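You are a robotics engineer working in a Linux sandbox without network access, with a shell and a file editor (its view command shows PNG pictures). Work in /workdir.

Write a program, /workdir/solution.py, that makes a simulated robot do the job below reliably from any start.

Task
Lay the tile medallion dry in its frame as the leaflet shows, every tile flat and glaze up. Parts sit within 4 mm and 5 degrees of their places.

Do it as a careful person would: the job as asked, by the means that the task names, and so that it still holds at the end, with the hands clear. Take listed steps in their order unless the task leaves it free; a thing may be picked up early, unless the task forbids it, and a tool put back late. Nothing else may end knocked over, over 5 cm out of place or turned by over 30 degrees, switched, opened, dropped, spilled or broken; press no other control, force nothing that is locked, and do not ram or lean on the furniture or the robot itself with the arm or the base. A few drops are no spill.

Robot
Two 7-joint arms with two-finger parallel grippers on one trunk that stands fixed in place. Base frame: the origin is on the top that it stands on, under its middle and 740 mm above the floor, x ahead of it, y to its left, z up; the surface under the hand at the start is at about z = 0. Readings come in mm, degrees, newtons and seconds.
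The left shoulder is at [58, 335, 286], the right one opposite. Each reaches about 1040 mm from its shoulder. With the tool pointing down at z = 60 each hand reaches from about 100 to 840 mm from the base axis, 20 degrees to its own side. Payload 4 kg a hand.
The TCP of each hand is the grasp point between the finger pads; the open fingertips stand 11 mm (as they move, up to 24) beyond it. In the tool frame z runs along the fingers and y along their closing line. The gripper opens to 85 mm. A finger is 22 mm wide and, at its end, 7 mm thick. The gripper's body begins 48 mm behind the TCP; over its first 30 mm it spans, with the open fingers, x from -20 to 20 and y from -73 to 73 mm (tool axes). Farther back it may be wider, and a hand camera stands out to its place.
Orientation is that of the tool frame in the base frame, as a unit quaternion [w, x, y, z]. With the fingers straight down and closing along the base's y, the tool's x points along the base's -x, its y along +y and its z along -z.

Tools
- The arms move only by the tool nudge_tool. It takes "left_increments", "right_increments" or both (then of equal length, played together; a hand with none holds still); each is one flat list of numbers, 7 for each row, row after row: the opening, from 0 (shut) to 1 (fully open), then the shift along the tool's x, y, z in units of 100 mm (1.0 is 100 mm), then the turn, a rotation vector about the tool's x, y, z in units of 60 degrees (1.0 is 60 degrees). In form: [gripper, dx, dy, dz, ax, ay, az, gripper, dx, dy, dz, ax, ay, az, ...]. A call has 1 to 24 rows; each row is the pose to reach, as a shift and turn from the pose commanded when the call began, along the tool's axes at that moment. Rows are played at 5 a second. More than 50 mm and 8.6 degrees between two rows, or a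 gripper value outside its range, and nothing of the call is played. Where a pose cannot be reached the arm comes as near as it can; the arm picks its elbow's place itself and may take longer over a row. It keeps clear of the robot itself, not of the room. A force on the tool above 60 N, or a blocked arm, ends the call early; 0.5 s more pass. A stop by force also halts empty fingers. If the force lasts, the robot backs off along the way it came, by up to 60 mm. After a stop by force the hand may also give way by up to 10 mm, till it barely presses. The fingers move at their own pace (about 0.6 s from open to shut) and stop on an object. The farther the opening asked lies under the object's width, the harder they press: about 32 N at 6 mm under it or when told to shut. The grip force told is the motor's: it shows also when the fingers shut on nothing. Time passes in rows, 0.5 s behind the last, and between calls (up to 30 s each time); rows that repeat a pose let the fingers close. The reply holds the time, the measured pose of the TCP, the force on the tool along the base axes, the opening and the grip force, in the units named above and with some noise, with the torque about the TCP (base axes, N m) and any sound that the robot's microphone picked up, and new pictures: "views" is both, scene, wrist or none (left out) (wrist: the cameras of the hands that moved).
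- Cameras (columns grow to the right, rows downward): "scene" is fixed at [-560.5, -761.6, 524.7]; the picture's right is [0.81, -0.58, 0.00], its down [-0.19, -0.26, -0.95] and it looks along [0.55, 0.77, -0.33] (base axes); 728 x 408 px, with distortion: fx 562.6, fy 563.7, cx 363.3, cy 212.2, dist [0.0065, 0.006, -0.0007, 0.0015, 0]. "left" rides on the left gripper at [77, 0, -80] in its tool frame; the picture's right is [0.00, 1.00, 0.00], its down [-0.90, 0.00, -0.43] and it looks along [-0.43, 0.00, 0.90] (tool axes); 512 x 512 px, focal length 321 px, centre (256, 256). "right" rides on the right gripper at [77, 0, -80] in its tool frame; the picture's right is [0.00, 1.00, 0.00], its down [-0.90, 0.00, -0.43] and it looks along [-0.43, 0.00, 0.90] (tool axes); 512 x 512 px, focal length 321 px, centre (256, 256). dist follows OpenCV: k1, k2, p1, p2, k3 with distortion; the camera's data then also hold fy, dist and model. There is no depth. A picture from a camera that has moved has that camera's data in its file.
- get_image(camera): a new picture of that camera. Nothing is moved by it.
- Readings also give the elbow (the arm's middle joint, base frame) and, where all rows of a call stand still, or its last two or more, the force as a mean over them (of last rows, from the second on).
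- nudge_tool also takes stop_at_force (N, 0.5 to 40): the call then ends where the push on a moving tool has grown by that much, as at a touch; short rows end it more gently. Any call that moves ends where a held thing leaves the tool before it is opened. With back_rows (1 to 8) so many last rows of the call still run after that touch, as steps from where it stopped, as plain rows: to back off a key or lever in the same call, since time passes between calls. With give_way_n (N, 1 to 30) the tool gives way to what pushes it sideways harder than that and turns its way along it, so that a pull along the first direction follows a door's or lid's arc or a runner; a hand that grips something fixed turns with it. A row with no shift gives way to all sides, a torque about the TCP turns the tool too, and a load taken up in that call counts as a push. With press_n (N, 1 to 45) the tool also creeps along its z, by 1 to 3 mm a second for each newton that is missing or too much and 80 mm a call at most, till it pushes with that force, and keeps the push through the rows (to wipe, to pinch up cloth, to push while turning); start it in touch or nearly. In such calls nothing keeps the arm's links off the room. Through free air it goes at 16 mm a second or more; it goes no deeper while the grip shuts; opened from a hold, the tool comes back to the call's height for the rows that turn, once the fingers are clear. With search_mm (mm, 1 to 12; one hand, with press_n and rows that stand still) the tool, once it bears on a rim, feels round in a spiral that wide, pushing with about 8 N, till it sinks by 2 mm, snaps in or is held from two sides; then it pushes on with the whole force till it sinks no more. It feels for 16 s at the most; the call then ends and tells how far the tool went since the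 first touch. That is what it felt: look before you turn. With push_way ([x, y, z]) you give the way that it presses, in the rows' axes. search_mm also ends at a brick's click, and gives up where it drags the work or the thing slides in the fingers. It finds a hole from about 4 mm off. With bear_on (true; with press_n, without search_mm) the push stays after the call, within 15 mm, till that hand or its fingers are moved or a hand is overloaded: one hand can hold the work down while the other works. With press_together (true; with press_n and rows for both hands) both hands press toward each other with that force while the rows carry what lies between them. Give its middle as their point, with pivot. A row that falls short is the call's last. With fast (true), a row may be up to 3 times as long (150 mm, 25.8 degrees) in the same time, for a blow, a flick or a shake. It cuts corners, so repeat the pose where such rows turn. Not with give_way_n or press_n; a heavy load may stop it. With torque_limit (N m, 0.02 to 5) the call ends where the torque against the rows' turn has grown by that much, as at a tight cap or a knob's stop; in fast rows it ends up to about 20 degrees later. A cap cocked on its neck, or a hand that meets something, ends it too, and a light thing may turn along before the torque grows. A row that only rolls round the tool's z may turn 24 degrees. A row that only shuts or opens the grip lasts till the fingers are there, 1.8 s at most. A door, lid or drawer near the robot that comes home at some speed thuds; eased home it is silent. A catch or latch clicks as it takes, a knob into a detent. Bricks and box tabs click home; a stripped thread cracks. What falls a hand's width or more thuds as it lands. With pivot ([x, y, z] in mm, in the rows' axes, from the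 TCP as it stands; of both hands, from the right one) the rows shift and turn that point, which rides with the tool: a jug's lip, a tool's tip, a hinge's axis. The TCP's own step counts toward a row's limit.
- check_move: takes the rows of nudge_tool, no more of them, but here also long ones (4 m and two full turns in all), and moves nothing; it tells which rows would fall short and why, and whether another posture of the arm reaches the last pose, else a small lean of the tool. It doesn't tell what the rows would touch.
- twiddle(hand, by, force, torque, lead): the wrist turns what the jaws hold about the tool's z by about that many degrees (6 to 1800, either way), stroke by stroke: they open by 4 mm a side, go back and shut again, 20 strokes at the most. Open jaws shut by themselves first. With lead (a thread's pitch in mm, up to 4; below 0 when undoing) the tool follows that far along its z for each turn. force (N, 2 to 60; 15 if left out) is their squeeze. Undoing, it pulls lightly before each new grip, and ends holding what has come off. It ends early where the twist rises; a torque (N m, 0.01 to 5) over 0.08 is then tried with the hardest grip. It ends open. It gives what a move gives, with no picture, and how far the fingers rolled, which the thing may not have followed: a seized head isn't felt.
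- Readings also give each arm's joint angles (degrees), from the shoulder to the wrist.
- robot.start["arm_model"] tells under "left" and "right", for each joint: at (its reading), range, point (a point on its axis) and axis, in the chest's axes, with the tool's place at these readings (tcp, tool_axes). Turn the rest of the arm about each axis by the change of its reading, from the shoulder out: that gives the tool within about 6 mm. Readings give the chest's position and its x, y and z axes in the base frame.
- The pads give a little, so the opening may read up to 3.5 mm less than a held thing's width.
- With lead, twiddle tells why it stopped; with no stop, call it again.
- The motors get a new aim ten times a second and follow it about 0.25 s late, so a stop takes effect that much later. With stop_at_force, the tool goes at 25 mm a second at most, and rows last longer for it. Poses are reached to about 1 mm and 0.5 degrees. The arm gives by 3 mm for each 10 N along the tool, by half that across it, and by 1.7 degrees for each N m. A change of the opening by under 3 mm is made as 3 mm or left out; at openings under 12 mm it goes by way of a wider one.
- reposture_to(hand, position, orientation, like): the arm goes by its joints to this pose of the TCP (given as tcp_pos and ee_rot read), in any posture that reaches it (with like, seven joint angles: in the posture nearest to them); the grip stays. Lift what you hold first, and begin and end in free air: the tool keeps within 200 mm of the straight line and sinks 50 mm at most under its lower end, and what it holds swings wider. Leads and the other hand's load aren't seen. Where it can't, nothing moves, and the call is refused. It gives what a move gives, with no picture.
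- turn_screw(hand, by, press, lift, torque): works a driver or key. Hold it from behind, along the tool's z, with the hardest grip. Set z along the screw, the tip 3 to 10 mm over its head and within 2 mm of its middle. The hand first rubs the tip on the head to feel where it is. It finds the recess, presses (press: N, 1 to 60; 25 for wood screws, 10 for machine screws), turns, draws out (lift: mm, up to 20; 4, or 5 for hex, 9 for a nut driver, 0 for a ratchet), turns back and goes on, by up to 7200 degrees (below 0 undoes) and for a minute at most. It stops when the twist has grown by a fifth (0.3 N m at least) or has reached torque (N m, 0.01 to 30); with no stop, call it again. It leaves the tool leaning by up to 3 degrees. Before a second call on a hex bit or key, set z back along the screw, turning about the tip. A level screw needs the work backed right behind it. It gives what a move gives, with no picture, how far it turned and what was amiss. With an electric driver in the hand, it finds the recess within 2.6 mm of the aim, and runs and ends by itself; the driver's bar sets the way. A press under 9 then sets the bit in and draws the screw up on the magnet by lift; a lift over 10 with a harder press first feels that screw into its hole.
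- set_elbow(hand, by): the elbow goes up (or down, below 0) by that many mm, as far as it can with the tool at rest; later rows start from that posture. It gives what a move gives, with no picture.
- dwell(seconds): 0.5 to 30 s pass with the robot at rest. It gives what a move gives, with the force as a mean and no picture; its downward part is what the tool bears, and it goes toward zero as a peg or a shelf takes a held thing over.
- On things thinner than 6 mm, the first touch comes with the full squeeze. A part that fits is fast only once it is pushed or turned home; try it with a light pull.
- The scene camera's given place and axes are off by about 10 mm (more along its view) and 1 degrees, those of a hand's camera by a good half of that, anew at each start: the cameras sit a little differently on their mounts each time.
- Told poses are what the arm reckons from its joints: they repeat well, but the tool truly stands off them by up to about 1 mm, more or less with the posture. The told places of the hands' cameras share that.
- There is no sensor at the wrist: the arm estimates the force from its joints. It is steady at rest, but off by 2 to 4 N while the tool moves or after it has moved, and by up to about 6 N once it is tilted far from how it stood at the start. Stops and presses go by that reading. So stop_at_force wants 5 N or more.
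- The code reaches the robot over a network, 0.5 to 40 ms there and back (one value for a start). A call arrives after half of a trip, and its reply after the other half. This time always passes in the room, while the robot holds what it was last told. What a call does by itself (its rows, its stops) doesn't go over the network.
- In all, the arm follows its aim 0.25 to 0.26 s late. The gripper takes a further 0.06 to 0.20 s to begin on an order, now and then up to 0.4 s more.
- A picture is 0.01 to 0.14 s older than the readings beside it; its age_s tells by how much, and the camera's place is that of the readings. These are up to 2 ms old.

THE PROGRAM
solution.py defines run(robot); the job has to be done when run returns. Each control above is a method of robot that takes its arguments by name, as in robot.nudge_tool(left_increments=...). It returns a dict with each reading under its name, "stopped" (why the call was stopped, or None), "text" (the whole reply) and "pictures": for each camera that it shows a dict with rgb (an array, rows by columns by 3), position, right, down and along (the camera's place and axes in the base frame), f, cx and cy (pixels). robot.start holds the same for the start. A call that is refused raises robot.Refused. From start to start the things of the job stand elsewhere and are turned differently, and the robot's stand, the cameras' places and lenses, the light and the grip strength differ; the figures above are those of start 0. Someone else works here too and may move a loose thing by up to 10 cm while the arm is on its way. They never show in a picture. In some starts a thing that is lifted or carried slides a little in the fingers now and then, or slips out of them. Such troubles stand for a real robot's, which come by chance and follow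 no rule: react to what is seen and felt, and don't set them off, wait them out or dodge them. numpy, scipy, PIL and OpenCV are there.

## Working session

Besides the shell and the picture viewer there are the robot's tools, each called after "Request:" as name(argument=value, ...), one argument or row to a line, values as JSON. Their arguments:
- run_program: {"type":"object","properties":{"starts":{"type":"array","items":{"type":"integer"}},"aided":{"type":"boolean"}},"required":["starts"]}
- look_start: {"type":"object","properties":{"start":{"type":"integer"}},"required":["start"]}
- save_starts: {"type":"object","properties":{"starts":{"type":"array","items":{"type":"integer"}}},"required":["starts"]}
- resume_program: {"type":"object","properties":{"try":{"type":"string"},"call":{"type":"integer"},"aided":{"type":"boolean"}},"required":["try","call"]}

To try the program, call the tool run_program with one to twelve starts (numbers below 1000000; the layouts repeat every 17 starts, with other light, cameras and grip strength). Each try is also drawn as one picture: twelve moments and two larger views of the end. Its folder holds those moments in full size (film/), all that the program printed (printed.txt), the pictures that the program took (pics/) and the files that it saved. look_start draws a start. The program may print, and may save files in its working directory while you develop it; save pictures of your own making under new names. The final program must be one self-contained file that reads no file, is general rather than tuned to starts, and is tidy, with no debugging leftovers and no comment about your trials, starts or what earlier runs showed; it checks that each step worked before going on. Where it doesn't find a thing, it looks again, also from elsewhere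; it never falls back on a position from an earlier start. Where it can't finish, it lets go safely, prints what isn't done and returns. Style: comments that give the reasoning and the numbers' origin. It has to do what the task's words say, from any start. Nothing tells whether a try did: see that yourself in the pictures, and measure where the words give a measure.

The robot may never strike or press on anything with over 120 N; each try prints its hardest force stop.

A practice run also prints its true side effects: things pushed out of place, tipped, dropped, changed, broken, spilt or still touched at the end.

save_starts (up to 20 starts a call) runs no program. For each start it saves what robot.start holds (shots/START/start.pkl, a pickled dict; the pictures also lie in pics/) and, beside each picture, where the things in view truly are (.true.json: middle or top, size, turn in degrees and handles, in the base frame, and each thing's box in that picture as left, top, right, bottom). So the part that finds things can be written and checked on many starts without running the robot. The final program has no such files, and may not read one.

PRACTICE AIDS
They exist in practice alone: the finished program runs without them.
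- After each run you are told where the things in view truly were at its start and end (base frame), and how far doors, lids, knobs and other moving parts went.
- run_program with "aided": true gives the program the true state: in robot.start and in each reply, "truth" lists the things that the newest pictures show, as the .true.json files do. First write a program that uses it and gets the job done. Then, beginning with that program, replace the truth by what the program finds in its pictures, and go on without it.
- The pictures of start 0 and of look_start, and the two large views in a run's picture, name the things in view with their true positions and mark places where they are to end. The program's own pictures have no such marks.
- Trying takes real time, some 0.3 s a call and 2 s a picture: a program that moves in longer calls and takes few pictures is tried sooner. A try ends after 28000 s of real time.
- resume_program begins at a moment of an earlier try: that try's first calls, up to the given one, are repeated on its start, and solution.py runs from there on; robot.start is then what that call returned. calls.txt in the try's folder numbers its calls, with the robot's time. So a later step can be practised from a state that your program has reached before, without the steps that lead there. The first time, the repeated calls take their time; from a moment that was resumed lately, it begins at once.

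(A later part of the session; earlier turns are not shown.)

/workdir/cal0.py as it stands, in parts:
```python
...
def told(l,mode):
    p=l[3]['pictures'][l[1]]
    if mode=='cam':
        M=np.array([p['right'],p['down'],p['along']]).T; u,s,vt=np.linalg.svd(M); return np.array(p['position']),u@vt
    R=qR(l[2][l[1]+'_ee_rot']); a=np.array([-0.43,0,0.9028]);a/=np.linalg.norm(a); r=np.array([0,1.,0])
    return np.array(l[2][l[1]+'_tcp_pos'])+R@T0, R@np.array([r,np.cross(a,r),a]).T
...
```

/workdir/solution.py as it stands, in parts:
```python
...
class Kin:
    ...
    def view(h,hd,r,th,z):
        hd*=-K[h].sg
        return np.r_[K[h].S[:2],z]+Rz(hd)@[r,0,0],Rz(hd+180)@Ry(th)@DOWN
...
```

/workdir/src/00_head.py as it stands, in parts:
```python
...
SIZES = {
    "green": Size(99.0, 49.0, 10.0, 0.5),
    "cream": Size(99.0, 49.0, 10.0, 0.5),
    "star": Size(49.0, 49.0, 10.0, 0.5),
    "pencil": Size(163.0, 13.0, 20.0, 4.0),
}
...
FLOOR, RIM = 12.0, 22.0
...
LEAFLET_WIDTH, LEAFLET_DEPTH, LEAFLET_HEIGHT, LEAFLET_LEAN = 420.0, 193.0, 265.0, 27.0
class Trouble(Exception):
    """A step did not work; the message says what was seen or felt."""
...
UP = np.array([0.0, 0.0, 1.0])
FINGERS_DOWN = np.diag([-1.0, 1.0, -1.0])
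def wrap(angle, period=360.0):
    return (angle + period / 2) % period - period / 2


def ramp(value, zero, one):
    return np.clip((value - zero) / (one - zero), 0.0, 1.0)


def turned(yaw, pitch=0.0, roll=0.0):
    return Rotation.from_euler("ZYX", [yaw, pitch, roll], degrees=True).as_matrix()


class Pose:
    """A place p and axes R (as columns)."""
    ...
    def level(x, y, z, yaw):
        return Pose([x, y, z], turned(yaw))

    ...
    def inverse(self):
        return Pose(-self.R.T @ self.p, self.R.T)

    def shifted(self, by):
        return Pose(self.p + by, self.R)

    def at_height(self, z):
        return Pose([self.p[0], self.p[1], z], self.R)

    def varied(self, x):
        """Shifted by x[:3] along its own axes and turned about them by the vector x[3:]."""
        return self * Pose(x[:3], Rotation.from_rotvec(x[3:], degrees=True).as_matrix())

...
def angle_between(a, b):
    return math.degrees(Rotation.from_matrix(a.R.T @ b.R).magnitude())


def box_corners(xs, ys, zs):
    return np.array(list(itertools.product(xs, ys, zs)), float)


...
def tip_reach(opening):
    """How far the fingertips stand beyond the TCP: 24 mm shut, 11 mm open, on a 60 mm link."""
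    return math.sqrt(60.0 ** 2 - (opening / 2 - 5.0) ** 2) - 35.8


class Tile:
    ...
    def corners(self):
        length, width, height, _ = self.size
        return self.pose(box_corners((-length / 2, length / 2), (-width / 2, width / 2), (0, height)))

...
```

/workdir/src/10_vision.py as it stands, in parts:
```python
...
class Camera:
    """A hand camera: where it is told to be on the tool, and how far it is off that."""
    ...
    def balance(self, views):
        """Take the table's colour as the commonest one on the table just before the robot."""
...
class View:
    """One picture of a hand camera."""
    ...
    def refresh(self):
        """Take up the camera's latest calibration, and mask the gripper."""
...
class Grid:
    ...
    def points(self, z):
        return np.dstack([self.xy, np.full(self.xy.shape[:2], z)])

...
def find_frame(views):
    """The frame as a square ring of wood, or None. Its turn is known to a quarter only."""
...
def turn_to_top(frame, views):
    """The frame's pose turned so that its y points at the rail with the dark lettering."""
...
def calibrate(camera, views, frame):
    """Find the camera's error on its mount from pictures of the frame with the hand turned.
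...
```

View /workdir/v/a.png

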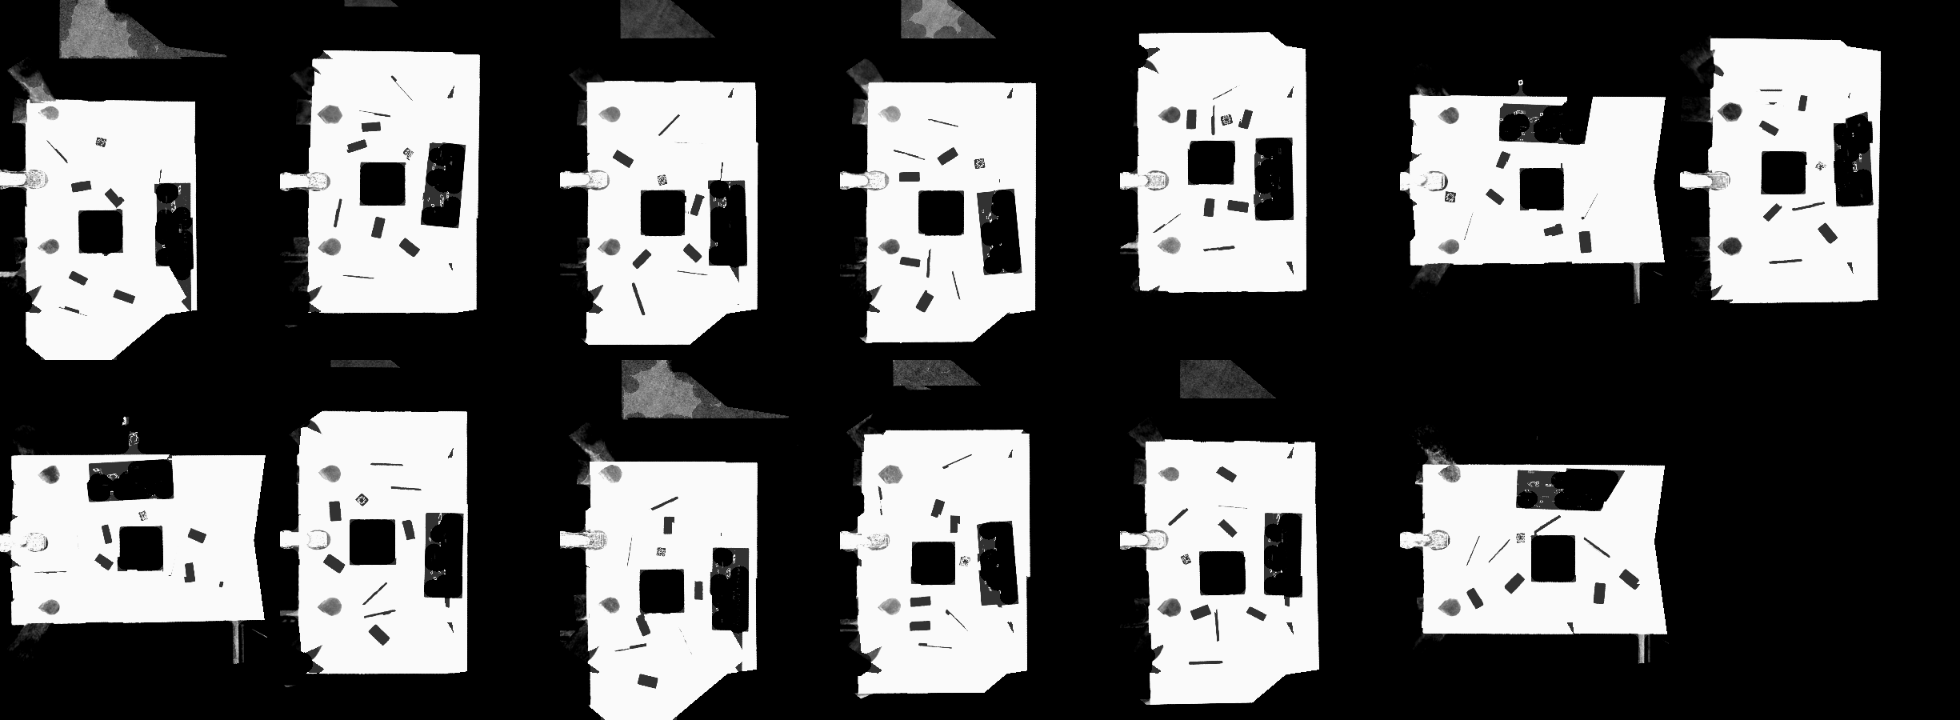

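```bash
cd /workdir/src; cat > 20_arm.py <<'E'
# ---------------------------------------------------------------------------------------------
# The arms
# ---------------------------------------------------------------------------------------------

FULL_OPENING = 85.0
# The force reading wanders by up to 4 N in motion; a touch has to stand out from that.
TOUCH_FORCE = 6.0

# Balls that cover a hand behind its fingers, as x, y, z and radius in the tool's axes: knuckles,
# palm, camera with its bracket, and the wrist up to its joint.
HAND_BALLS = np.array([
    (0, 48, -50, 22), (0, -48, -50, 22), (0, 0, -85, 42), (0, 0, -130, 42), (80, 0, -92, 30), (50, 0, -115, 25),
    (50, 0, -165, 35), (0, 0, -180, 42), (0, 0, -240, 45), (0, 0, -305, 52)], float)
LINK_RADIUS = 48.0
# The mast between the arms: a foot of 100 mm across with a plate on it, and a pole that leans back.
MAST_BALLS = np.array([(0, 0, 20, 52), (0, 0, 65, 52), (-10, 0, 130, 30), (-25, 0, 200, 30),
                       (-45, 0, 290, 30), (-65, 0, 380, 30), (-85, 0, 470, 30)], float)


class Body:
    """The robot with its latest readings, and what its arms have to keep clear of."""

    def __init__(self, robot):
        self.robot = robot
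        self.reading = dict(robot.start)
        self.leaflet = None
        self.table = None
        self.arms = {hand: Arm(self, hand) for hand in ("left", "right")}

    def call(self, control, **arguments):
        try:
            reply = getattr(self.robot, control)(**arguments)
        except self.robot.Refused as refusal:
            raise Trouble(f"{control} was refused: {refusal}")
        self.reading.update(reply)
        return reply

    def other(self, arm):
        return self.arms["left" if arm.hand == "right" else "right"]

    def clearance(self, points):
        """How far points are from the mast, the arms' pedestals and the leaflet."""
        gaps = [np.min(np.linalg.norm(points[..., None, :] - MAST_BALLS[:, :3], axis=-1) - MAST_BALLS[:, 3], -1)]
        for arm in self.arms.values():
            off = points - arm.shoulder
            gaps.append(np.hypot(np.linalg.norm(off[..., :2], axis=-1), np.maximum(off[..., 2], 0)) - LINK_RADIUS)
        if self.leaflet is not None:
            x, y, z = np.moveaxis(self.leaflet.inverse()(points), -1, 0)
            lean = math.radians(LEAFLET_LEAN)
            before = np.maximum(x * math.cos(lean) + z * math.sin(lean), z - LEAFLET_HEIGHT)
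            before = np.maximum(before, -LEAFLET_DEPTH - x)
            beside = np.abs(y) - LEAFLET_WIDTH / 2
            # 8 mm are taken off for the error of its measured place.
            gaps.append(np.hypot(np.maximum(before, 0), np.maximum(beside, 0)) - 8)
        return np.min(gaps, 0)


class Arm:
    """One arm: what it can reach with its elbow up, and how it gets there."""

    def __init__(self, body, hand):
        self.body, self.hand = body, hand
        start = body.robot.start
        model = start["arm_model"][hand]
        chest = Pose(start["chest position"], np.array(start["chest axes"]).T)
        joints = chest(model["point"])
        self.shoulder = np.array([joints[0, 0], joints[0, 1], joints[1, 2]])
        self.upper = np.linalg.norm(joints[3] - joints[1])
        self.fore = np.linalg.norm(joints[5] - joints[3])
        self.wrist_to_tcp = np.linalg.norm(chest(model["tcp"]) - joints[5])
        self.sense = np.sign(model["axis"][0][2])  # joints 1, 3, 5 and 7 count mirrored on the two arms
        self.outward = np.sign(self.shoulder[1])
        self.aim = self.pose  # the commanded pose, from which rows are counted
        self.asked_opening = self.opening
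        self.load = None  # the tile in the fingers, with its pose in the tool's axes
        self.camera = Camera(start["pictures"][hand], self.pose)

    @property
    def pose(self):
        w, x, y, z = self.body.reading[self.hand + "_ee_rot"]
        return Pose(self.body.reading[self.hand + "_tcp_pos"], Rotation.from_quat([x, y, z, w]).as_matrix())

    @property
    def opening(self):
        return self.body.reading[self.hand + "_opening"]

    def look(self):
        reply = self.body.call("get_image", camera=self.hand)
        return View(self.camera, reply["pictures"][self.hand], self.opening)

    # ----- what can be reached

    def heading(self, p):
        return math.degrees(math.atan2(p[1] - self.shoulder[1], p[0] - self.shoulder[0]))

    def posture(self, poses):
        """Joint angles, elbows, wrists and reaches for tool poses, with the elbow straight up."""
        P, R = np.array([pose.p for pose in poses]), np.array([pose.R for pose in poses])
        along = R[:, :, 2]
        wrist = P - self.wrist_to_tcp * along
        span = wrist - self.shoulder
        reach, out = np.linalg.norm(span, axis=1), np.hypot(span[:, 0], span[:, 1])
        radial = span * [1, 1, 0] / out[:, None]
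        bend = np.arccos(np.clip((reach ** 2 - self.upper ** 2 - self.fore ** 2) / (2 * self.upper * self.fore), -1, 1))
        lean = np.arctan2(out, span[:, 2]) - np.arctan2(self.fore * np.sin(bend), self.upper + self.fore * np.cos(bend))
        elbow = self.shoulder + self.upper * (radial * np.sin(lean)[:, None] + UP * np.cos(lean)[:, None])
        forearm = radial * np.sin(lean + bend)[:, None] + UP * np.cos(lean + bend)[:, None]
        hinge = np.cross(forearm, along)

        def about(axis, a, b):
            return np.arctan2(np.sum(np.cross(a, b) * axis, 1), np.sum(a * b, 1))

        angles = np.degrees(np.stack([
            self.sense * np.arctan2(span[:, 1], span[:, 0]), lean, 0 * lean, bend,
            -self.sense * about(forearm, np.cross(UP, radial), hinge),
            np.arccos(np.clip(np.sum(forearm * along, 1), -1, 1)),
            -self.sense * about(along, -hinge, R[:, :, 1])], 1))
        return angles, elbow, wrist, reach

    def strain(self, poses, passing=False, load=None):
        """For each tool pose 0 if it is easy, more near a limit, and infinity if it cannot be had.

        Poses that are only passed through may come a little nearer to the limits.
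        """
        angles, elbow, wrist, reach = self.posture(poses)
        P, R = np.array([pose.p for pose in poses]), np.array([pose.R for pose in poses])
        hand = P[:, None] + np.einsum("nij,kj->nki", R, HAND_BALLS[:, :3])
        forearm = wrist[:, None] + (elbow - wrist)[:, None] * np.linspace(0.2, 0.8, 4)[:, None]
        small = box_corners((-11, 11), (-45, 45), (-10,))
        if load is not None:
            small = np.vstack([small, load.corners(), load.pose.p])
        small = P[:, None] + np.einsum("nij,kj->nki", R, small)
        gap = np.min([np.min(self.body.clearance(hand) - HAND_BALLS[:, 3], 1),
                      np.min(self.body.clearance(forearm), 1) - LINK_RADIUS,
                      np.min(self.body.clearance(small), 1),
                      np.min(hand[..., 2] - HAND_BALLS[:, 3], 1) - RIM], 0)
        # Joint 4 ends at a reach of 243 mm and the arm is straight at 735 mm. Near its limits, and
        # from about 140 degrees of joint 7 on, the arm swings its elbow aside by itself.
        give = 1.0 if passing else 0.0
        roll = np.abs(angles[:, 6])
        possible = ((reach > 264 - 6 * give) & (reach < 722 + 5 * give) & (gap > 6 - 5 * give)
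                    & (roll < 160 + 8 * give) & (np.abs(angles[:, 0]) < 160) & (np.abs(angles[:, 4]) < 160)
                    & (angles[:, 5] > 20 - 8 * give) & (angles[:, 5] < 110 + 4 * give)
                    & (np.linalg.norm((wrist - self.shoulder)[:, :2], axis=1) > 100))
        strain = (ramp(reach, 310, 264) ** 2 + ramp(reach, 680, 722) ** 2 + 2 * ramp(roll, 105, 160) ** 2
                  + 2 * ramp(gap, 35, 6) ** 2 + ramp(angles[:, 5], 35, 20))
        if self.body.table is not None:  # beyond the table's edge there may be a wall
            strain += 2 * np.any(~self.body.table.holds(hand) & (hand[..., 0] > self.shoulder[0]), 1)
        return np.where(possible, strain, math.inf)

    def route(self, start, goal, load=None):
        """Tool poses from start to goal, round the shoulder and as low as can be, or None."""
        ends = np.array([[self.heading(pose.p), np.linalg.norm((pose.p - self.shoulder)[:2]), pose.p[2],
                          *pose.tool_angles] for pose in (start, goal)])
        # Of the ways round that lead to the goal's yaw, only one keeps joint 7 within its range.
        roll = -self.sense * np.diff(self.posture([start, goal])[0][:, 6])[0]
        sweep = ends[1, 0] - ends[0, 0] - roll
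        ends[1, 3] = ends[0, 3] + sweep + wrap(ends[1, 3] - ends[0, 3] - sweep)
        detours = itertools.product((0, 60, 160, 300), (0, 50, -50, 110, -110, 180, -220))
        for rise, bulge in sorted(detours, key=lambda detour: 4 * detour[0] + abs(detour[1])):
            s = np.linspace(0, 1, 121)[:, None]
            track = ends[0] + s * (ends[1] - ends[0])
            track[:, 1:3] += np.minimum(1, 1.4 * np.sin(np.pi * s)) * [bulge, rise]
            heading = np.radians(track[:, 0])
            P = np.c_[self.shoulder[:2] + track[:, 1:2] * np.c_[np.cos(heading), np.sin(heading)], track[:, 2]]
            R = Rotation.from_euler("ZYX", track[:, 3:], degrees=True).as_matrix() @ FINGERS_DOWN
            poses = [Pose(*pair) for pair in zip(P, R)]
            if (np.isfinite(self.strain(poses[3:], True, load)).all()
                    and np.abs(np.diff(self.posture(poses)[0], axis=0)).max() < 20):
                return poses
        return None

    # ----- moving

    def rows(self, poses, opening):
        rows = []
        for pose in poses:
            step = self.aim.inverse() * pose
            turn = Rotation.from_matrix(step.R).as_rotvec(degrees=True)
            rows += [min(opening / FULL_OPENING, 1.0), *step.p / 100, *turn / 60]
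        return {self.hand + "_increments": [float(value) for value in rows]}

    def follow(self, track, stride=30.0, **options):
        """Move through the poses of track in rows of about stride mm. Returns why it stopped, or None."""
        track = [self.aim] + list(track)
        lengths = [max(np.linalg.norm(b.p - a.p) / stride, angle_between(a, b) / 6.5, 1e-6)
                   for a, b in zip(track, track[1:])]
        marks = np.r_[0, np.cumsum(lengths)]
        poses = []
        for mark in np.linspace(0, marks[-1], math.ceil(marks[-1]) + 1)[1:]:
            i = min(np.searchsorted(marks, mark) - 1, len(lengths) - 1)
            step = track[i].inverse() * track[i + 1]
            x = np.r_[step.p, Rotation.from_matrix(step.R).as_rotvec(degrees=True)]
            poses.append(track[i].varied(x * (mark - marks[i]) / lengths[i]))
        # The last pose is repeated so that the arm has settled when it is read. Calls are kept to
        # 20 rows, which is well short of half a turn.
        poses.append(poses[-1])
        for first in range(0, len(poses), 20):
            part = poses[first:first + 20]
            reply = self.body.call("nudge_tool", **self.rows(part, self.asked_opening), **options)
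            self.aim, now = part[-1], self.pose
            if reply["stopped"]:
                nearest = min(part, key=lambda pose: np.linalg.norm(pose.p - now.p) + 3 * angle_between(pose, now))
                self.aim = Pose(now.p, nearest.R if angle_between(nearest, now) < 1 else now.R)
                return reply["stopped"]
            missed = np.linalg.norm(now.p - self.aim.p), angle_between(now, self.aim)
            if missed[0] > 8 or missed[1] > 4:
                self.aim = now
                raise Trouble(f"the {self.hand} arm fell {missed[0]:.0f} mm and {missed[1]:.0f} degrees short")
        return None

    def move(self, *track, stride=30.0):
        """Move through free air, where any stop is trouble."""
        stopped = self.follow(track, stride)
        now = self.pose
        if not stopped and (np.linalg.norm(now.p - self.aim.p) > 1.8 or angle_between(now, self.aim) > 1.0):
            self.aim = now  # the reckoned aim has drifted from the robot's own
            stopped = self.follow(track[-1:], stride)
        if stopped:
            raise Trouble(f"the {self.hand} arm was stopped: {stopped}")

    def rise(self, by):
        self.move(self.aim.shifted(UP * by), stride=12.0)

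    def feel(self, goal):
        """Move straight toward goal until something is touched; tells whether it was."""
        return bool(self.follow([goal], 4.0, stop_at_force=TOUCH_FORCE))

    def set_fingers(self, opening):
        """Open or shut, with a second of rest: 0.6 s for the way and up to 0.6 s of delay."""
        self.asked_opening = max(opening, 0.0)
        self.body.call("nudge_tool", **self.rows([self.aim] * 5, self.asked_opening))

    def falls_short(self, track):
        """Whether the robot's own check, which knows its body best, objects to a track."""
        return "would fall short" in self.body.call("check_move", **self.rows(track, self.asked_opening))["text"]

    def swing(self, goal):
        """Go to a pose by the joints, ending with the elbow up. The hand may stray on the way."""
        x, y, z, w = Rotation.from_matrix(goal.R).as_quat()
        reply = self.body.call("reposture_to", hand=self.hand, position=[float(c) for c in goal.p],
                               orientation=[float(c) for c in (w, x, y, z)],
                               like=[float(angle) for angle in self.posture([goal])[0][0]])
        self.aim = self.pose if reply["stopped"] else goal
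        if reply["stopped"]:
            raise Trouble(f"the {self.hand} arm was stopped: {reply['stopped']}")

    def overlook(self, heading, radius, pitch):
        """A pose well above the leaflet, with the camera outward; heading counts to the arm's own side."""
        heading *= self.outward
        return Pose.tool(self.shoulder * [1, 1, 0] + turned(heading) @ [radius, 0, 420.0], heading + 180, pitch)

    @property
    def rest(self):
        return self.overlook(40, 300, 0)

    def elbow_astray(self):
        return np.linalg.norm(self.posture([self.pose])[1][0] - self.body.reading[self.hand + "_elbow"]) > 90

    def park(self):
        if np.linalg.norm(self.aim.p - self.rest.p) < 5 and not self.elbow_astray():
            return
        track = None if self.elbow_astray() else self.route(self.aim, self.rest, self.load)
        if track:
            self.move(*track, stride=40.0)
            return
        # Back out along the fingers and go up, out of the way of all that a swing might meet.
        start = self.aim.varied([0, 0, -40, 0, 0, 0]) if self.aim.p[2] < 150 else self.aim
        inward = (self.shoulder - start.p) * [1, 1, 0]
        inward *= max(0.0, 1 - 520 / np.linalg.norm(inward))
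        self.move(start, start.shifted(inward).at_height(max(start.p[2], 400.0)))
        self.swing(self.rest)

    def travel(self, goal):
        """Go to a pose in free air, with the other arm out of the way."""
        self.body.other(self).park()
        if self.load is None and self.elbow_astray():
            self.park()
        track = self.route(self.aim, goal, self.load)
        if track is None and self.load is None:
            self.park()
            track = self.route(self.aim, goal)
        if track is None:
            raise Trouble(f"the {self.hand} arm has no way to {goal.p.round()}")
        self.move(*track, stride=40.0 if self.load is None else 25.0)


E
cat > dev.py <<'E'

# ----- development harness (not part of the final program)
import pickle, time, sys
class Watchdog(BaseException): pass
class Spy:
    def __init__(s, robot, maxcalls=1500, maxtime=1500):
        s._r=robot; s.start=robot.start; s.Refused=robot.Refused; s.n=0; s.t0=time.time(); s.mc=maxcalls; s.mt=maxtime
        s.f=open('out.txt','w'); s.truth=None; s.clock=0
    def log(s,*a):
        print(f'[{s.n} {s.clock:.0f}s]',*a,file=s.f,flush=True)
    def __getattr__(s,name):
        fn=getattr(s._r,name)
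        def g(**k):
            s.n+=1
            if s.n>s.mc or time.time()-s.t0>s.mt: raise Watchdog('watchdog')
            r=fn(**k); s.truth=r.get('truth',s.truth); s.clock=r.get('clock',s.clock)
            for key in r:
                if any(w in key for w in ('reach','sound','short','hear')): s.log('   reply:',key,str(r[key])[:150])
            if r.get('stopped') and 'as much as was asked' not in r['stopped']: s.log('   stopped:',r['stopped'][:200])
            return r
        return g
np.set_printoptions(suppress=True,precision=2,linewidth=170)
VIEWS=[]
def keep(tag,view,**extra):
    VIEWS.append(dict(tag=tag,raw=view.raw.astype(np.uint8),told=(view.told.p,view.told.R),mount=(view.camera.mount.p,view.camera.mount.R),error=view.camera.error.copy(),table=view.camera.table_rgb,opening=view.opening,cal=view.camera.calibrated,**extra))
def dump(): pickle.dump(VIEWS,open('views.pkl','wb'))
E
cd ..; cat > ex4.py <<'E'
def frame_views(arm, frame):
    poses=[]
    for roll, pitches in ((-115, (0, 12, 25)), (-60, (28, 15, 0)), (0, (0, 12, 28)), (60, (28, 15, 0)), (115, (0, 12, 25))):
        ch=[]
        for pitch in pitches:
            for distance, less in itertools.product((300, 350), (1.0, 0.75, 0.5)):
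                tool = Pose.tool([0, 0, 0], arm.heading(frame.p) + 180 + roll*less, pitch)
                camera = tool * arm.camera.mount
                ray = camera.R @ [0, -0.2, 1]
                ch.append(tool.shifted(frame.p + UP*RIM - distance*ray - camera.p))
        cost = arm.strain(ch) + 0.05*np.arange(len(ch))
        if np.isfinite(cost.min()): poses.append(ch[int(np.argmin(cost))])
    return poses
def run(robot):
    robot=Spy(robot,600,600); log=robot.log
    try: go(robot,log)
    finally: dump()
def go(robot,log):
    body=Body(robot); V={}
    for arm in body.arms.values(): arm.move(arm.aim.at_height(400))
    for arm in body.arms.values(): arm.swing(arm.rest)
    for h,arm in body.arms.items():
        V[h]=[]
        for a in [(50,330,12),(-8,600,25),(-5,330,5),(-55,320,0)]:
            arm.swing(arm.overlook(*a)); V[h].append(arm.look())
        arm.swing(arm.rest); arm.camera.balance(V[h])
        for v in V[h]: v.refresh()
    A=V['left']+V['right']; frame=find_frame(A)
    TR=robot.start['truth']; Lf=[t for t in TR if t['name']=='leaflet'][0]
    body.leaflet=Pose.level(*Lf['centre'][:2],0,Lf['yaw']-90).varied([96.5,0,0,0,0,0])
    F={}
    for h in ('right','left'):
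        arm=body.arms[h]; vs=[]
        for p in frame_views(arm,frame):
            arm.travel(p); vs.append(arm.look()); log(p.p,p.tool_angles,body.reading[h+'_joint angles'],arm.elbow_astray())
        fr=calibrate(arm.camera,vs,frame)
        for v in vs: v.refresh(); keep('cal',v,hand=h)
        F[h]=fr=turn_to_top(fr,vs); log(h,arm.camera.error,fr.p,fr.yaw)
    def touch(p,yaw,o,name):
        arm.travel(Pose.tool([p[0],p[1],70],yaw)); arm.set_fingers(o); arm.move(arm.aim.at_height(p[2]+tip_reach(o)+8))
        t=arm.feel(arm.aim.shifted(-UP*14)); log('touch',name,o,arm.opening,t,arm.pose.p,'tipz',round(arm.pose.p[2]-tip_reach(o),2),body.reading[h+'_force']); arm.move(arm.aim.at_height(70))
    for o in (0,13,29,49,55,65,85): touch([330,450,0],180,o,'table')
    touch(fr([0,0,12]),180,0,'floor'); touch(fr([0,100,22]),180,0,'rim'); touch(fr([100,0,22]),180,0,'rim')
    b=Pose.tool([380,250,70],200); arm.travel(b)
    for ax,st in ((0,.25),(1,.25),(5,.1)):
        o=[]
        for i in (0,0,1,2,3,4,5,6,5,4,3,2,1,0):
            x=np.zeros(6); x[ax]=i*st; arm.follow([b.varied(x)]); e=b.inverse()*arm.pose
            o.append(np.r_[x[ax],e.p,Rotation.from_matrix(e.R).as_rotvec(degrees=True)])
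        log('fine',ax,'\n',np.array(o).T)
    def tr(kind,p): return min([t for t in robot.truth if kind in t['name']],key=lambda t:np.linalg.norm(np.array(t['centre'])-p))
    # cream tile, 5 mm deep
    for kind,xy,yaw,tgt,tyaw,tipz in (('cream',(416,578),200,fr([-50,25,0]),fr.yaw+270,5),('pencil',(457,373),293,fr([7,82,0]),fr.yaw,11)):
        w=SIZES[kind].width; H=SIZES[kind].height
        arm.travel(Pose.tool([*xy,90],yaw)); arm.set_fingers(w+16); keep(kind+' look',arm.look())
        arm.move(arm.aim.at_height(35)); arm.feel(arm.aim.at_height(10)); z0=arm.pose.p[2]-tip_reach(w+16); log('table',z0)
        arm.move(arm.aim.at_height(z0+tipz+tip_reach(w))); keep(kind+' around',arm.look())
        arm.set_fingers(w-8 if w>20 else 0); keep(kind+' held',arm.look()); log(arm.opening,arm.pose.p)
        arm.rise(35); keep(kind+' lifted',arm.look()); log(arm.opening,tr(kind,arm.pose.p))
        if kind=='cream': tgt=fr([20,30,0])
        arm.travel(Pose.tool([*tgt[:2],arm.aim.p[2]],tyaw)); arm.move(arm.aim.at_height(25+tipz+tip_reach(w))); keep(kind+' hover',arm.look()); log(arm.opening,tr(kind,arm.pose.p))
        if kind=='cream': arm.move(arm.aim.at_height(18+tipz+tip_reach(w)))
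        else: log(arm.feel(arm.aim.shifted(-UP*20)),arm.pose.p)
        keep(kind+' low',arm.look()); log(tr(kind,arm.pose.p))
        arm.set_fingers(w+6); keep(kind+' released',arm.look()); log(tr(kind,arm.pose.p)); arm.rise(45)
        if kind=='cream':
            for o,depth,mv in ((0,1.5,[-5,0,0,0,0,0]),(25,2.5,[0,5,0,0,0,0]),(25,2.5,[0,0,0,0,0,8])):
                arm.set_fingers(o); arm.move(arm.aim.at_height(28+tip_reach(o))); arm.feel(arm.aim.shifted(-UP*10)); log('top',arm.pose.p[2]-tip_reach(o))
                arm.follow([arm.aim.shifted(-UP*depth)]); log(body.reading[h+'_force']); arm.follow([arm.aim.varied(mv)],2); log(body.reading[h+'_force']); arm.rise(30); keep('dragged',arm.look()); log(mv,tr(kind,arm.pose.p))
    arm.park()
E
cat src/00_head.py src/10_vision.py src/20_arm.py src/dev.py ex4.py > solution.py
```

```text
(no output)
```

Request:
run_program(
  starts=[17],
  aided=true,
)

```text
start 17: the program ran to its end; ended at 281 s after 204 calls; force stops 0; side effects: none; picture: runs/008_start17/film.png
truly, at the start (base frame, mm): blue star tile middle [311.0, -186.0, 5.0], turned 105.0 degrees; green wall tile middle [191.0, 485.0, 5.0], turned 28.0 degrees; brown pencil tile middle [457.0, 373.0, 10.0], turned -67.0 degrees; cream wall tile middle [372.0, 90.0, 5.0], turned -131.0 degrees; brown pencil tile middle [165.0, 645.0, 10.0], turned -162.0 degrees; green wall tile middle [214.0, 34.0, 5.0], turned -10.0 degrees; brown pencil tile middle [363.0, -27.0, 10.0], turned -178.0 degrees; cream wall tile middle [416.0, 578.0, 5.0], turned 20.0 degrees; brown pencil tile middle [97.0, -135.0, 10.0], turned -132.0 degrees; leaflet middle [666.0, 228.0, 133.0], turned -90.0 degrees
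truly, at the end (base frame, mm): blue star tile middle [311.0, -186.0, 5.0], turned 105.0 degrees; green wall tile middle [191.0, 485.0, 5.0], turned 28.0 degrees; brown pencil tile middle [402.0, 250.0, 27.0], turned -85.0 degrees; cream wall tile middle [372.0, 90.0, 5.0], turned -131.0 degrees; brown pencil tile middle [165.0, 645.0, 10.0], turned -162.0 degrees; green wall tile middle [214.0, 34.0, 5.0], turned -10.0 degrees; brown pencil tile middle [363.0, -27.0, 10.0], turned -178.0 degrees; cream wall tile middle [337.0, 237.0, 17.0], turned -1.0 degrees; brown pencil tile middle [97.0, -135.0, 10.0], turned -132.0 degrees
```

```bash
cd /workdir; cat runs/008_start17/out.txt | sed "s/'size.*'yaw'//; s/'name'://" | cut -c1-200
```

```text
[25 54s] [305.74 260.18 238.55] [160.94   0.     0.  ] [61.4, 51.7, -19.0, 40.3, 14.8, 89.5, -92.6] False
[27 56s] [205.28 246.46 212.18] [-172.81   28.      0.  ] [83.6, 40.6, -11.9, 73.0, 38.7, 69.6, -100.2] False
[29 59s] [307.68 257.76 238.55] [-112.81    0.      0.  ] [56.3, 53.8, -35.9, 40.7, 28.1, 91.1, -11.7] False
[31 62s] [371.08 177.81 212.18] [-52.81  28.     0.  ] [16.1, 56.0, -65.8, 71.6, 26.3, 64.8, 56.9] True
[36 77s] [310.22 259.53 238.55] [-26.56   0.     0.  ] [55.7, 55.3, -40.3, 38.8, 32.3, 93.2, 73.7] False
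[36 77s] right [-1.63 -5.19 -4.    0.26  0.38 -1.34] [310.36 258.85   0.  ] -88.35329566213079
[41 91s] [308.8  262.53 238.84] [77.97  0.    0.  ] [-5.3, -1.5, -19.7, 121.7, -0.6, 59.6, 88.0] False
[43 93s] [293.84 316.94 230.77] [104.22  15.     0.  ] [-19.3, -5.2, -1.9, 129.1, -18.0, 58.1, 103.0] False
[45 96s] [305.53 260.96 238.84] [164.22   0.     0.  ] [-20.0, -1.9, -33.8, 121.7, -1.3, 59.7, 2.7] False
[47 99s] [265.77 219.27 230.77] [-135.78   15.      0.  ] [-34.7, -15.4, -65.6, 127.8, 0.4, 54.5, -75.1] True
[51 107s] [306.88 257.6  238.84] [-109.53    0.      0.  ] [-15.4, -1.3, -30.4, 121.4, -0.8, 59.9, -84.8] False
[51 107s] left [-2.9  -6.01 11.56 -0.34  0.31  0.07] [309.29 259.33   0.  ] -90.69847517227491
[55 115s] touch table 0 0.0 True [329.5 450.3  24.2] tipz 0.21 [2.5, 0.1, -0.9]
[60 121s] touch table 13 12.7 True [330.6 449.9  24.5] tipz 0.32 [0.4, -0.7, 0.4]
[65 128s] touch table 29 28.9 True [330.  450.3  24. ] tipz 0.56 [3.1, -0.2, -0.4]
[70 134s] touch table 49 48.8 True [330.  449.4  21.4] tipz 0.46 [2.8, -0.5, 0.9]
[75 141s] touch table 55 54.7 True [329.4 449.9  20.2] tipz 0.38 [1.5, 0.3, 1.0]
[80 147s] touch table 65 64.8 True [329.7 450.3  17.8] tipz 0.27 [3.7, -0.9, 0.8]
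[85 153s] touch table 85 85.1 True [330.5 450.4  11.3] tipz 0.26 [0.3, -0.1, 1.0]
[90 161s] touch floor 0 0.0 True [310.  258.5  36.1] tipz 12.11 [3.3, 0.8, 1.5]
[95 167s] touch rim 0 0.0 True [409.1 258.4  44.1] tipz 20.11 [2.5, -0.4, 1.1]
[100 174s] touch rim 0 0.0 True [308.1 159.1  44.1] tipz 20.11 [1.9, 0.4, -0.3]
[116 189s] fine 0 
 [[ 0.    0.    0.25  0.5   0.75  1.    1.25  1.5   1.25  1.    0.75  0.5   0.25  0.  ]
 [ 0.51  0.42  0.42  0.42  0.42  0.42  1.57  1.57  1.57  1.54  0.49  0.49  0.49  0.49]
 [-0.24 -0.27 -0.27 -0.27 -0.27 -0.27 -0.81 -0.81 -0.81 -0.72 -0.46 -0.46 -0.46 -0.46]
 [ 0.1   0.1   0.1   0.1   0.1   0.1   0.3   0.3   0.3   0.3   0.3   0.3   0.3   0.3 ]
 [-0.21 -0.21 -0.21 -0.21 -0.21 -0.21 -0.21 -0.21 -0.21 -0.21 -0.21 -0.21 -0.21 -0.21]
 [-0.15 -0.15 -0.15 -0.15 -0.15 -0.15 -0.15 -0.15 -0.15 -0.15 -0.15 -0.15 -0.15 -0.15]
 [ 0.08  0.08  0.08  0.08  0.08  0.08  0.08  0.08  0.08  0.08  0.08  0.08  0.08  0.08]]
[130 202s] fine 1 
 [[ 0.    0.    0.25  0.5   0.75  1.    1.25  1.5   1.25  1.    0.75  0.5   0.25  0.  ]
 [ 0.49  0.49  0.49  0.49 -0.33 -0.33 -0.33 -0.33 -0.33 -0.33 -0.33 -0.33 -0.56 -0.6 ]
 [-0.46 -0.46 -0.46 -0.46  0.62  0.62  0.62  0.62  0.62  0.62  0.62  0.62 -0.21 -0.11]
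 [ 0.3   0.3   0.3   0.3   0.3   0.3   0.3   0.3   0.3   0.3   0.3   0.3   0.2   0.2 ]
 [-0.21 -0.21 -0.21 -0.21 -0.21 -0.21 -0.21 -0.21 -0.21 -0.21 -0.21 -0.21 -0.21 -0.21]
 [-0.15 -0.15 -0.15 -0.15 -0.15 -0.15 -0.15 -0.15 -0.15 -0.15 -0.15 -0.15 -0.15 -0.15]
 [ 0.08  0.08  0.08  0.08  0.08  0.08  0.08  0.08  0.08  0.08  0.08  0.08  0.08  0.08]]
[144 215s] fine 5 
 [[ 0.    0.    0.1   0.2   0.3   0.4   0.5   0.6   0.5   0.4   0.3   0.2   0.1   0.  ]
 [-0.6  -0.6  -0.6  -0.6  -0.6  -0.6  -0.03 -0.03 -0.03 -0.03 -0.03 -0.03 -0.03 -0.03]
 [-0.11 -0.11 -0.11 -0.11 -0.11 -0.11 -0.22 -0.22 -0.22 -0.22 -0.22 -0.22 -0.22 -0.22]
 [ 0.2   0.2   0.2   0.2   0.2   0.2   0.2   0.1   0.2   0.2   0.2   0.2   0.2   0.2 ]
 [-0.21 -0.21 -0.21 -0.21 -0.21 -0.21 -0.21 -0.21 -0.21 -0.21 -0.19 -0.19 -0.19 -0.19]
 [-0.15 -0.15 -0.15 -0.15 -0.15 -0.15 -0.15 -0.15 -0.15 -0.15 -0.27 -0.27 -0.27 -0.27]
 [ 0.08  0.08  0.08  0.08  0.08  0.08  0.55  0.55  0.55  0.55  0.08  0.08  0.08  0.08]]
[149 223s] table 0.5731774807461463
[153 226s] 48.8 [415.3 578.1  26.1]
[155 227s] 48.8 { 'cream wall tile', 'centre': [416.0, 579.0, 40.0], : 20.0, 'tilt': 0, 'foot_top_z': [35.0, 45.0]}
[158 231s] 48.8 { 'cream wall tile', 'centre': [341.0, 239.0, 31.0], : -1.0, 'tilt': 0, 'foot_top_z': [26.0, 36.0]}
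[160 232s] { 'cream wall tile', 'centre': [340.0, 240.0, 24.0], : -1.0, 'tilt': 0, 'foot_top_z': [19.0, 29.0]}
[162 234s] { 'cream wall tile', 'centre': [341.0, 240.0, 17.0], : 0.0, 'tilt': 0, 'foot_top_z': [12.0, 22.0]}
[166 240s] top 22.108696284493007
[167 240s] [-0.1, -1.1, 1.8]
[168 242s] [4.7, 0.0, 2.9]
[170 243s] [-5, 0, 0, 0, 0, 0] { 'cream wall tile', 'centre': [337.0, 239.0, 17.0], : -1.0, 'tilt': 0, 'foot_top_z': [12.0, 22.0]}
[173 247s] top 22.370595501046708
[174 248s] [-0.6, -1.0, 5.8]
[175 250s] [-0.4, 3.2, 8.4]
[177 251s] [0, 5, 0, 0, 0, 0] { 'cream wall tile', 'centre': [337.0, 237.0, 17.0], : -1.0, 'tilt': 0, 'foot_top_z': [12.0, 22.0]}
[180 255s] top 22.270595501046706
[181 256s] [2.2, -1.1, 6.2]
[182 257s] [2.0, -1.8, 6.5]
[184 258s] [0, 0, 0, 0, 0, 8] { 'cream wall tile', 'centre': [337.0, 237.0, 17.0], : -1.0, 'tilt': 0, 'foot_top_z': [12.0, 22.0]}
[189 267s] table 0.4568569368572355
[193 270s] 12.7 [456.8 373.3  35.5]
[195 271s] 12.7 { 'brown pencil tile', 'centre': [457.0, 373.0, 45.0], : -67.0, 'tilt': 0, 'foot_top_z': [35.0, 55.0]}
[198 274s] 12.7 { 'brown pencil tile', 'centre': [391.0, 250.0, 35.0], : -90.0, 'tilt': 0, 'foot_top_z': [25.0, 45.0]}
[199 275s] True [391.3 251.2  57.6]
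[200 275s] { 'brown pencil tile', 'centre': [391.0, 250.0, 32.0], : -90.0, 'tilt': 0, 'foot_top_z': [22.0, 42.0]}
[202 276s] { 'brown pencil tile', 'centre': [392.0, 250.0, 31.0], : -90.0, 'tilt': 13, 'foot_top_z': [19.0, 42.0]}
```

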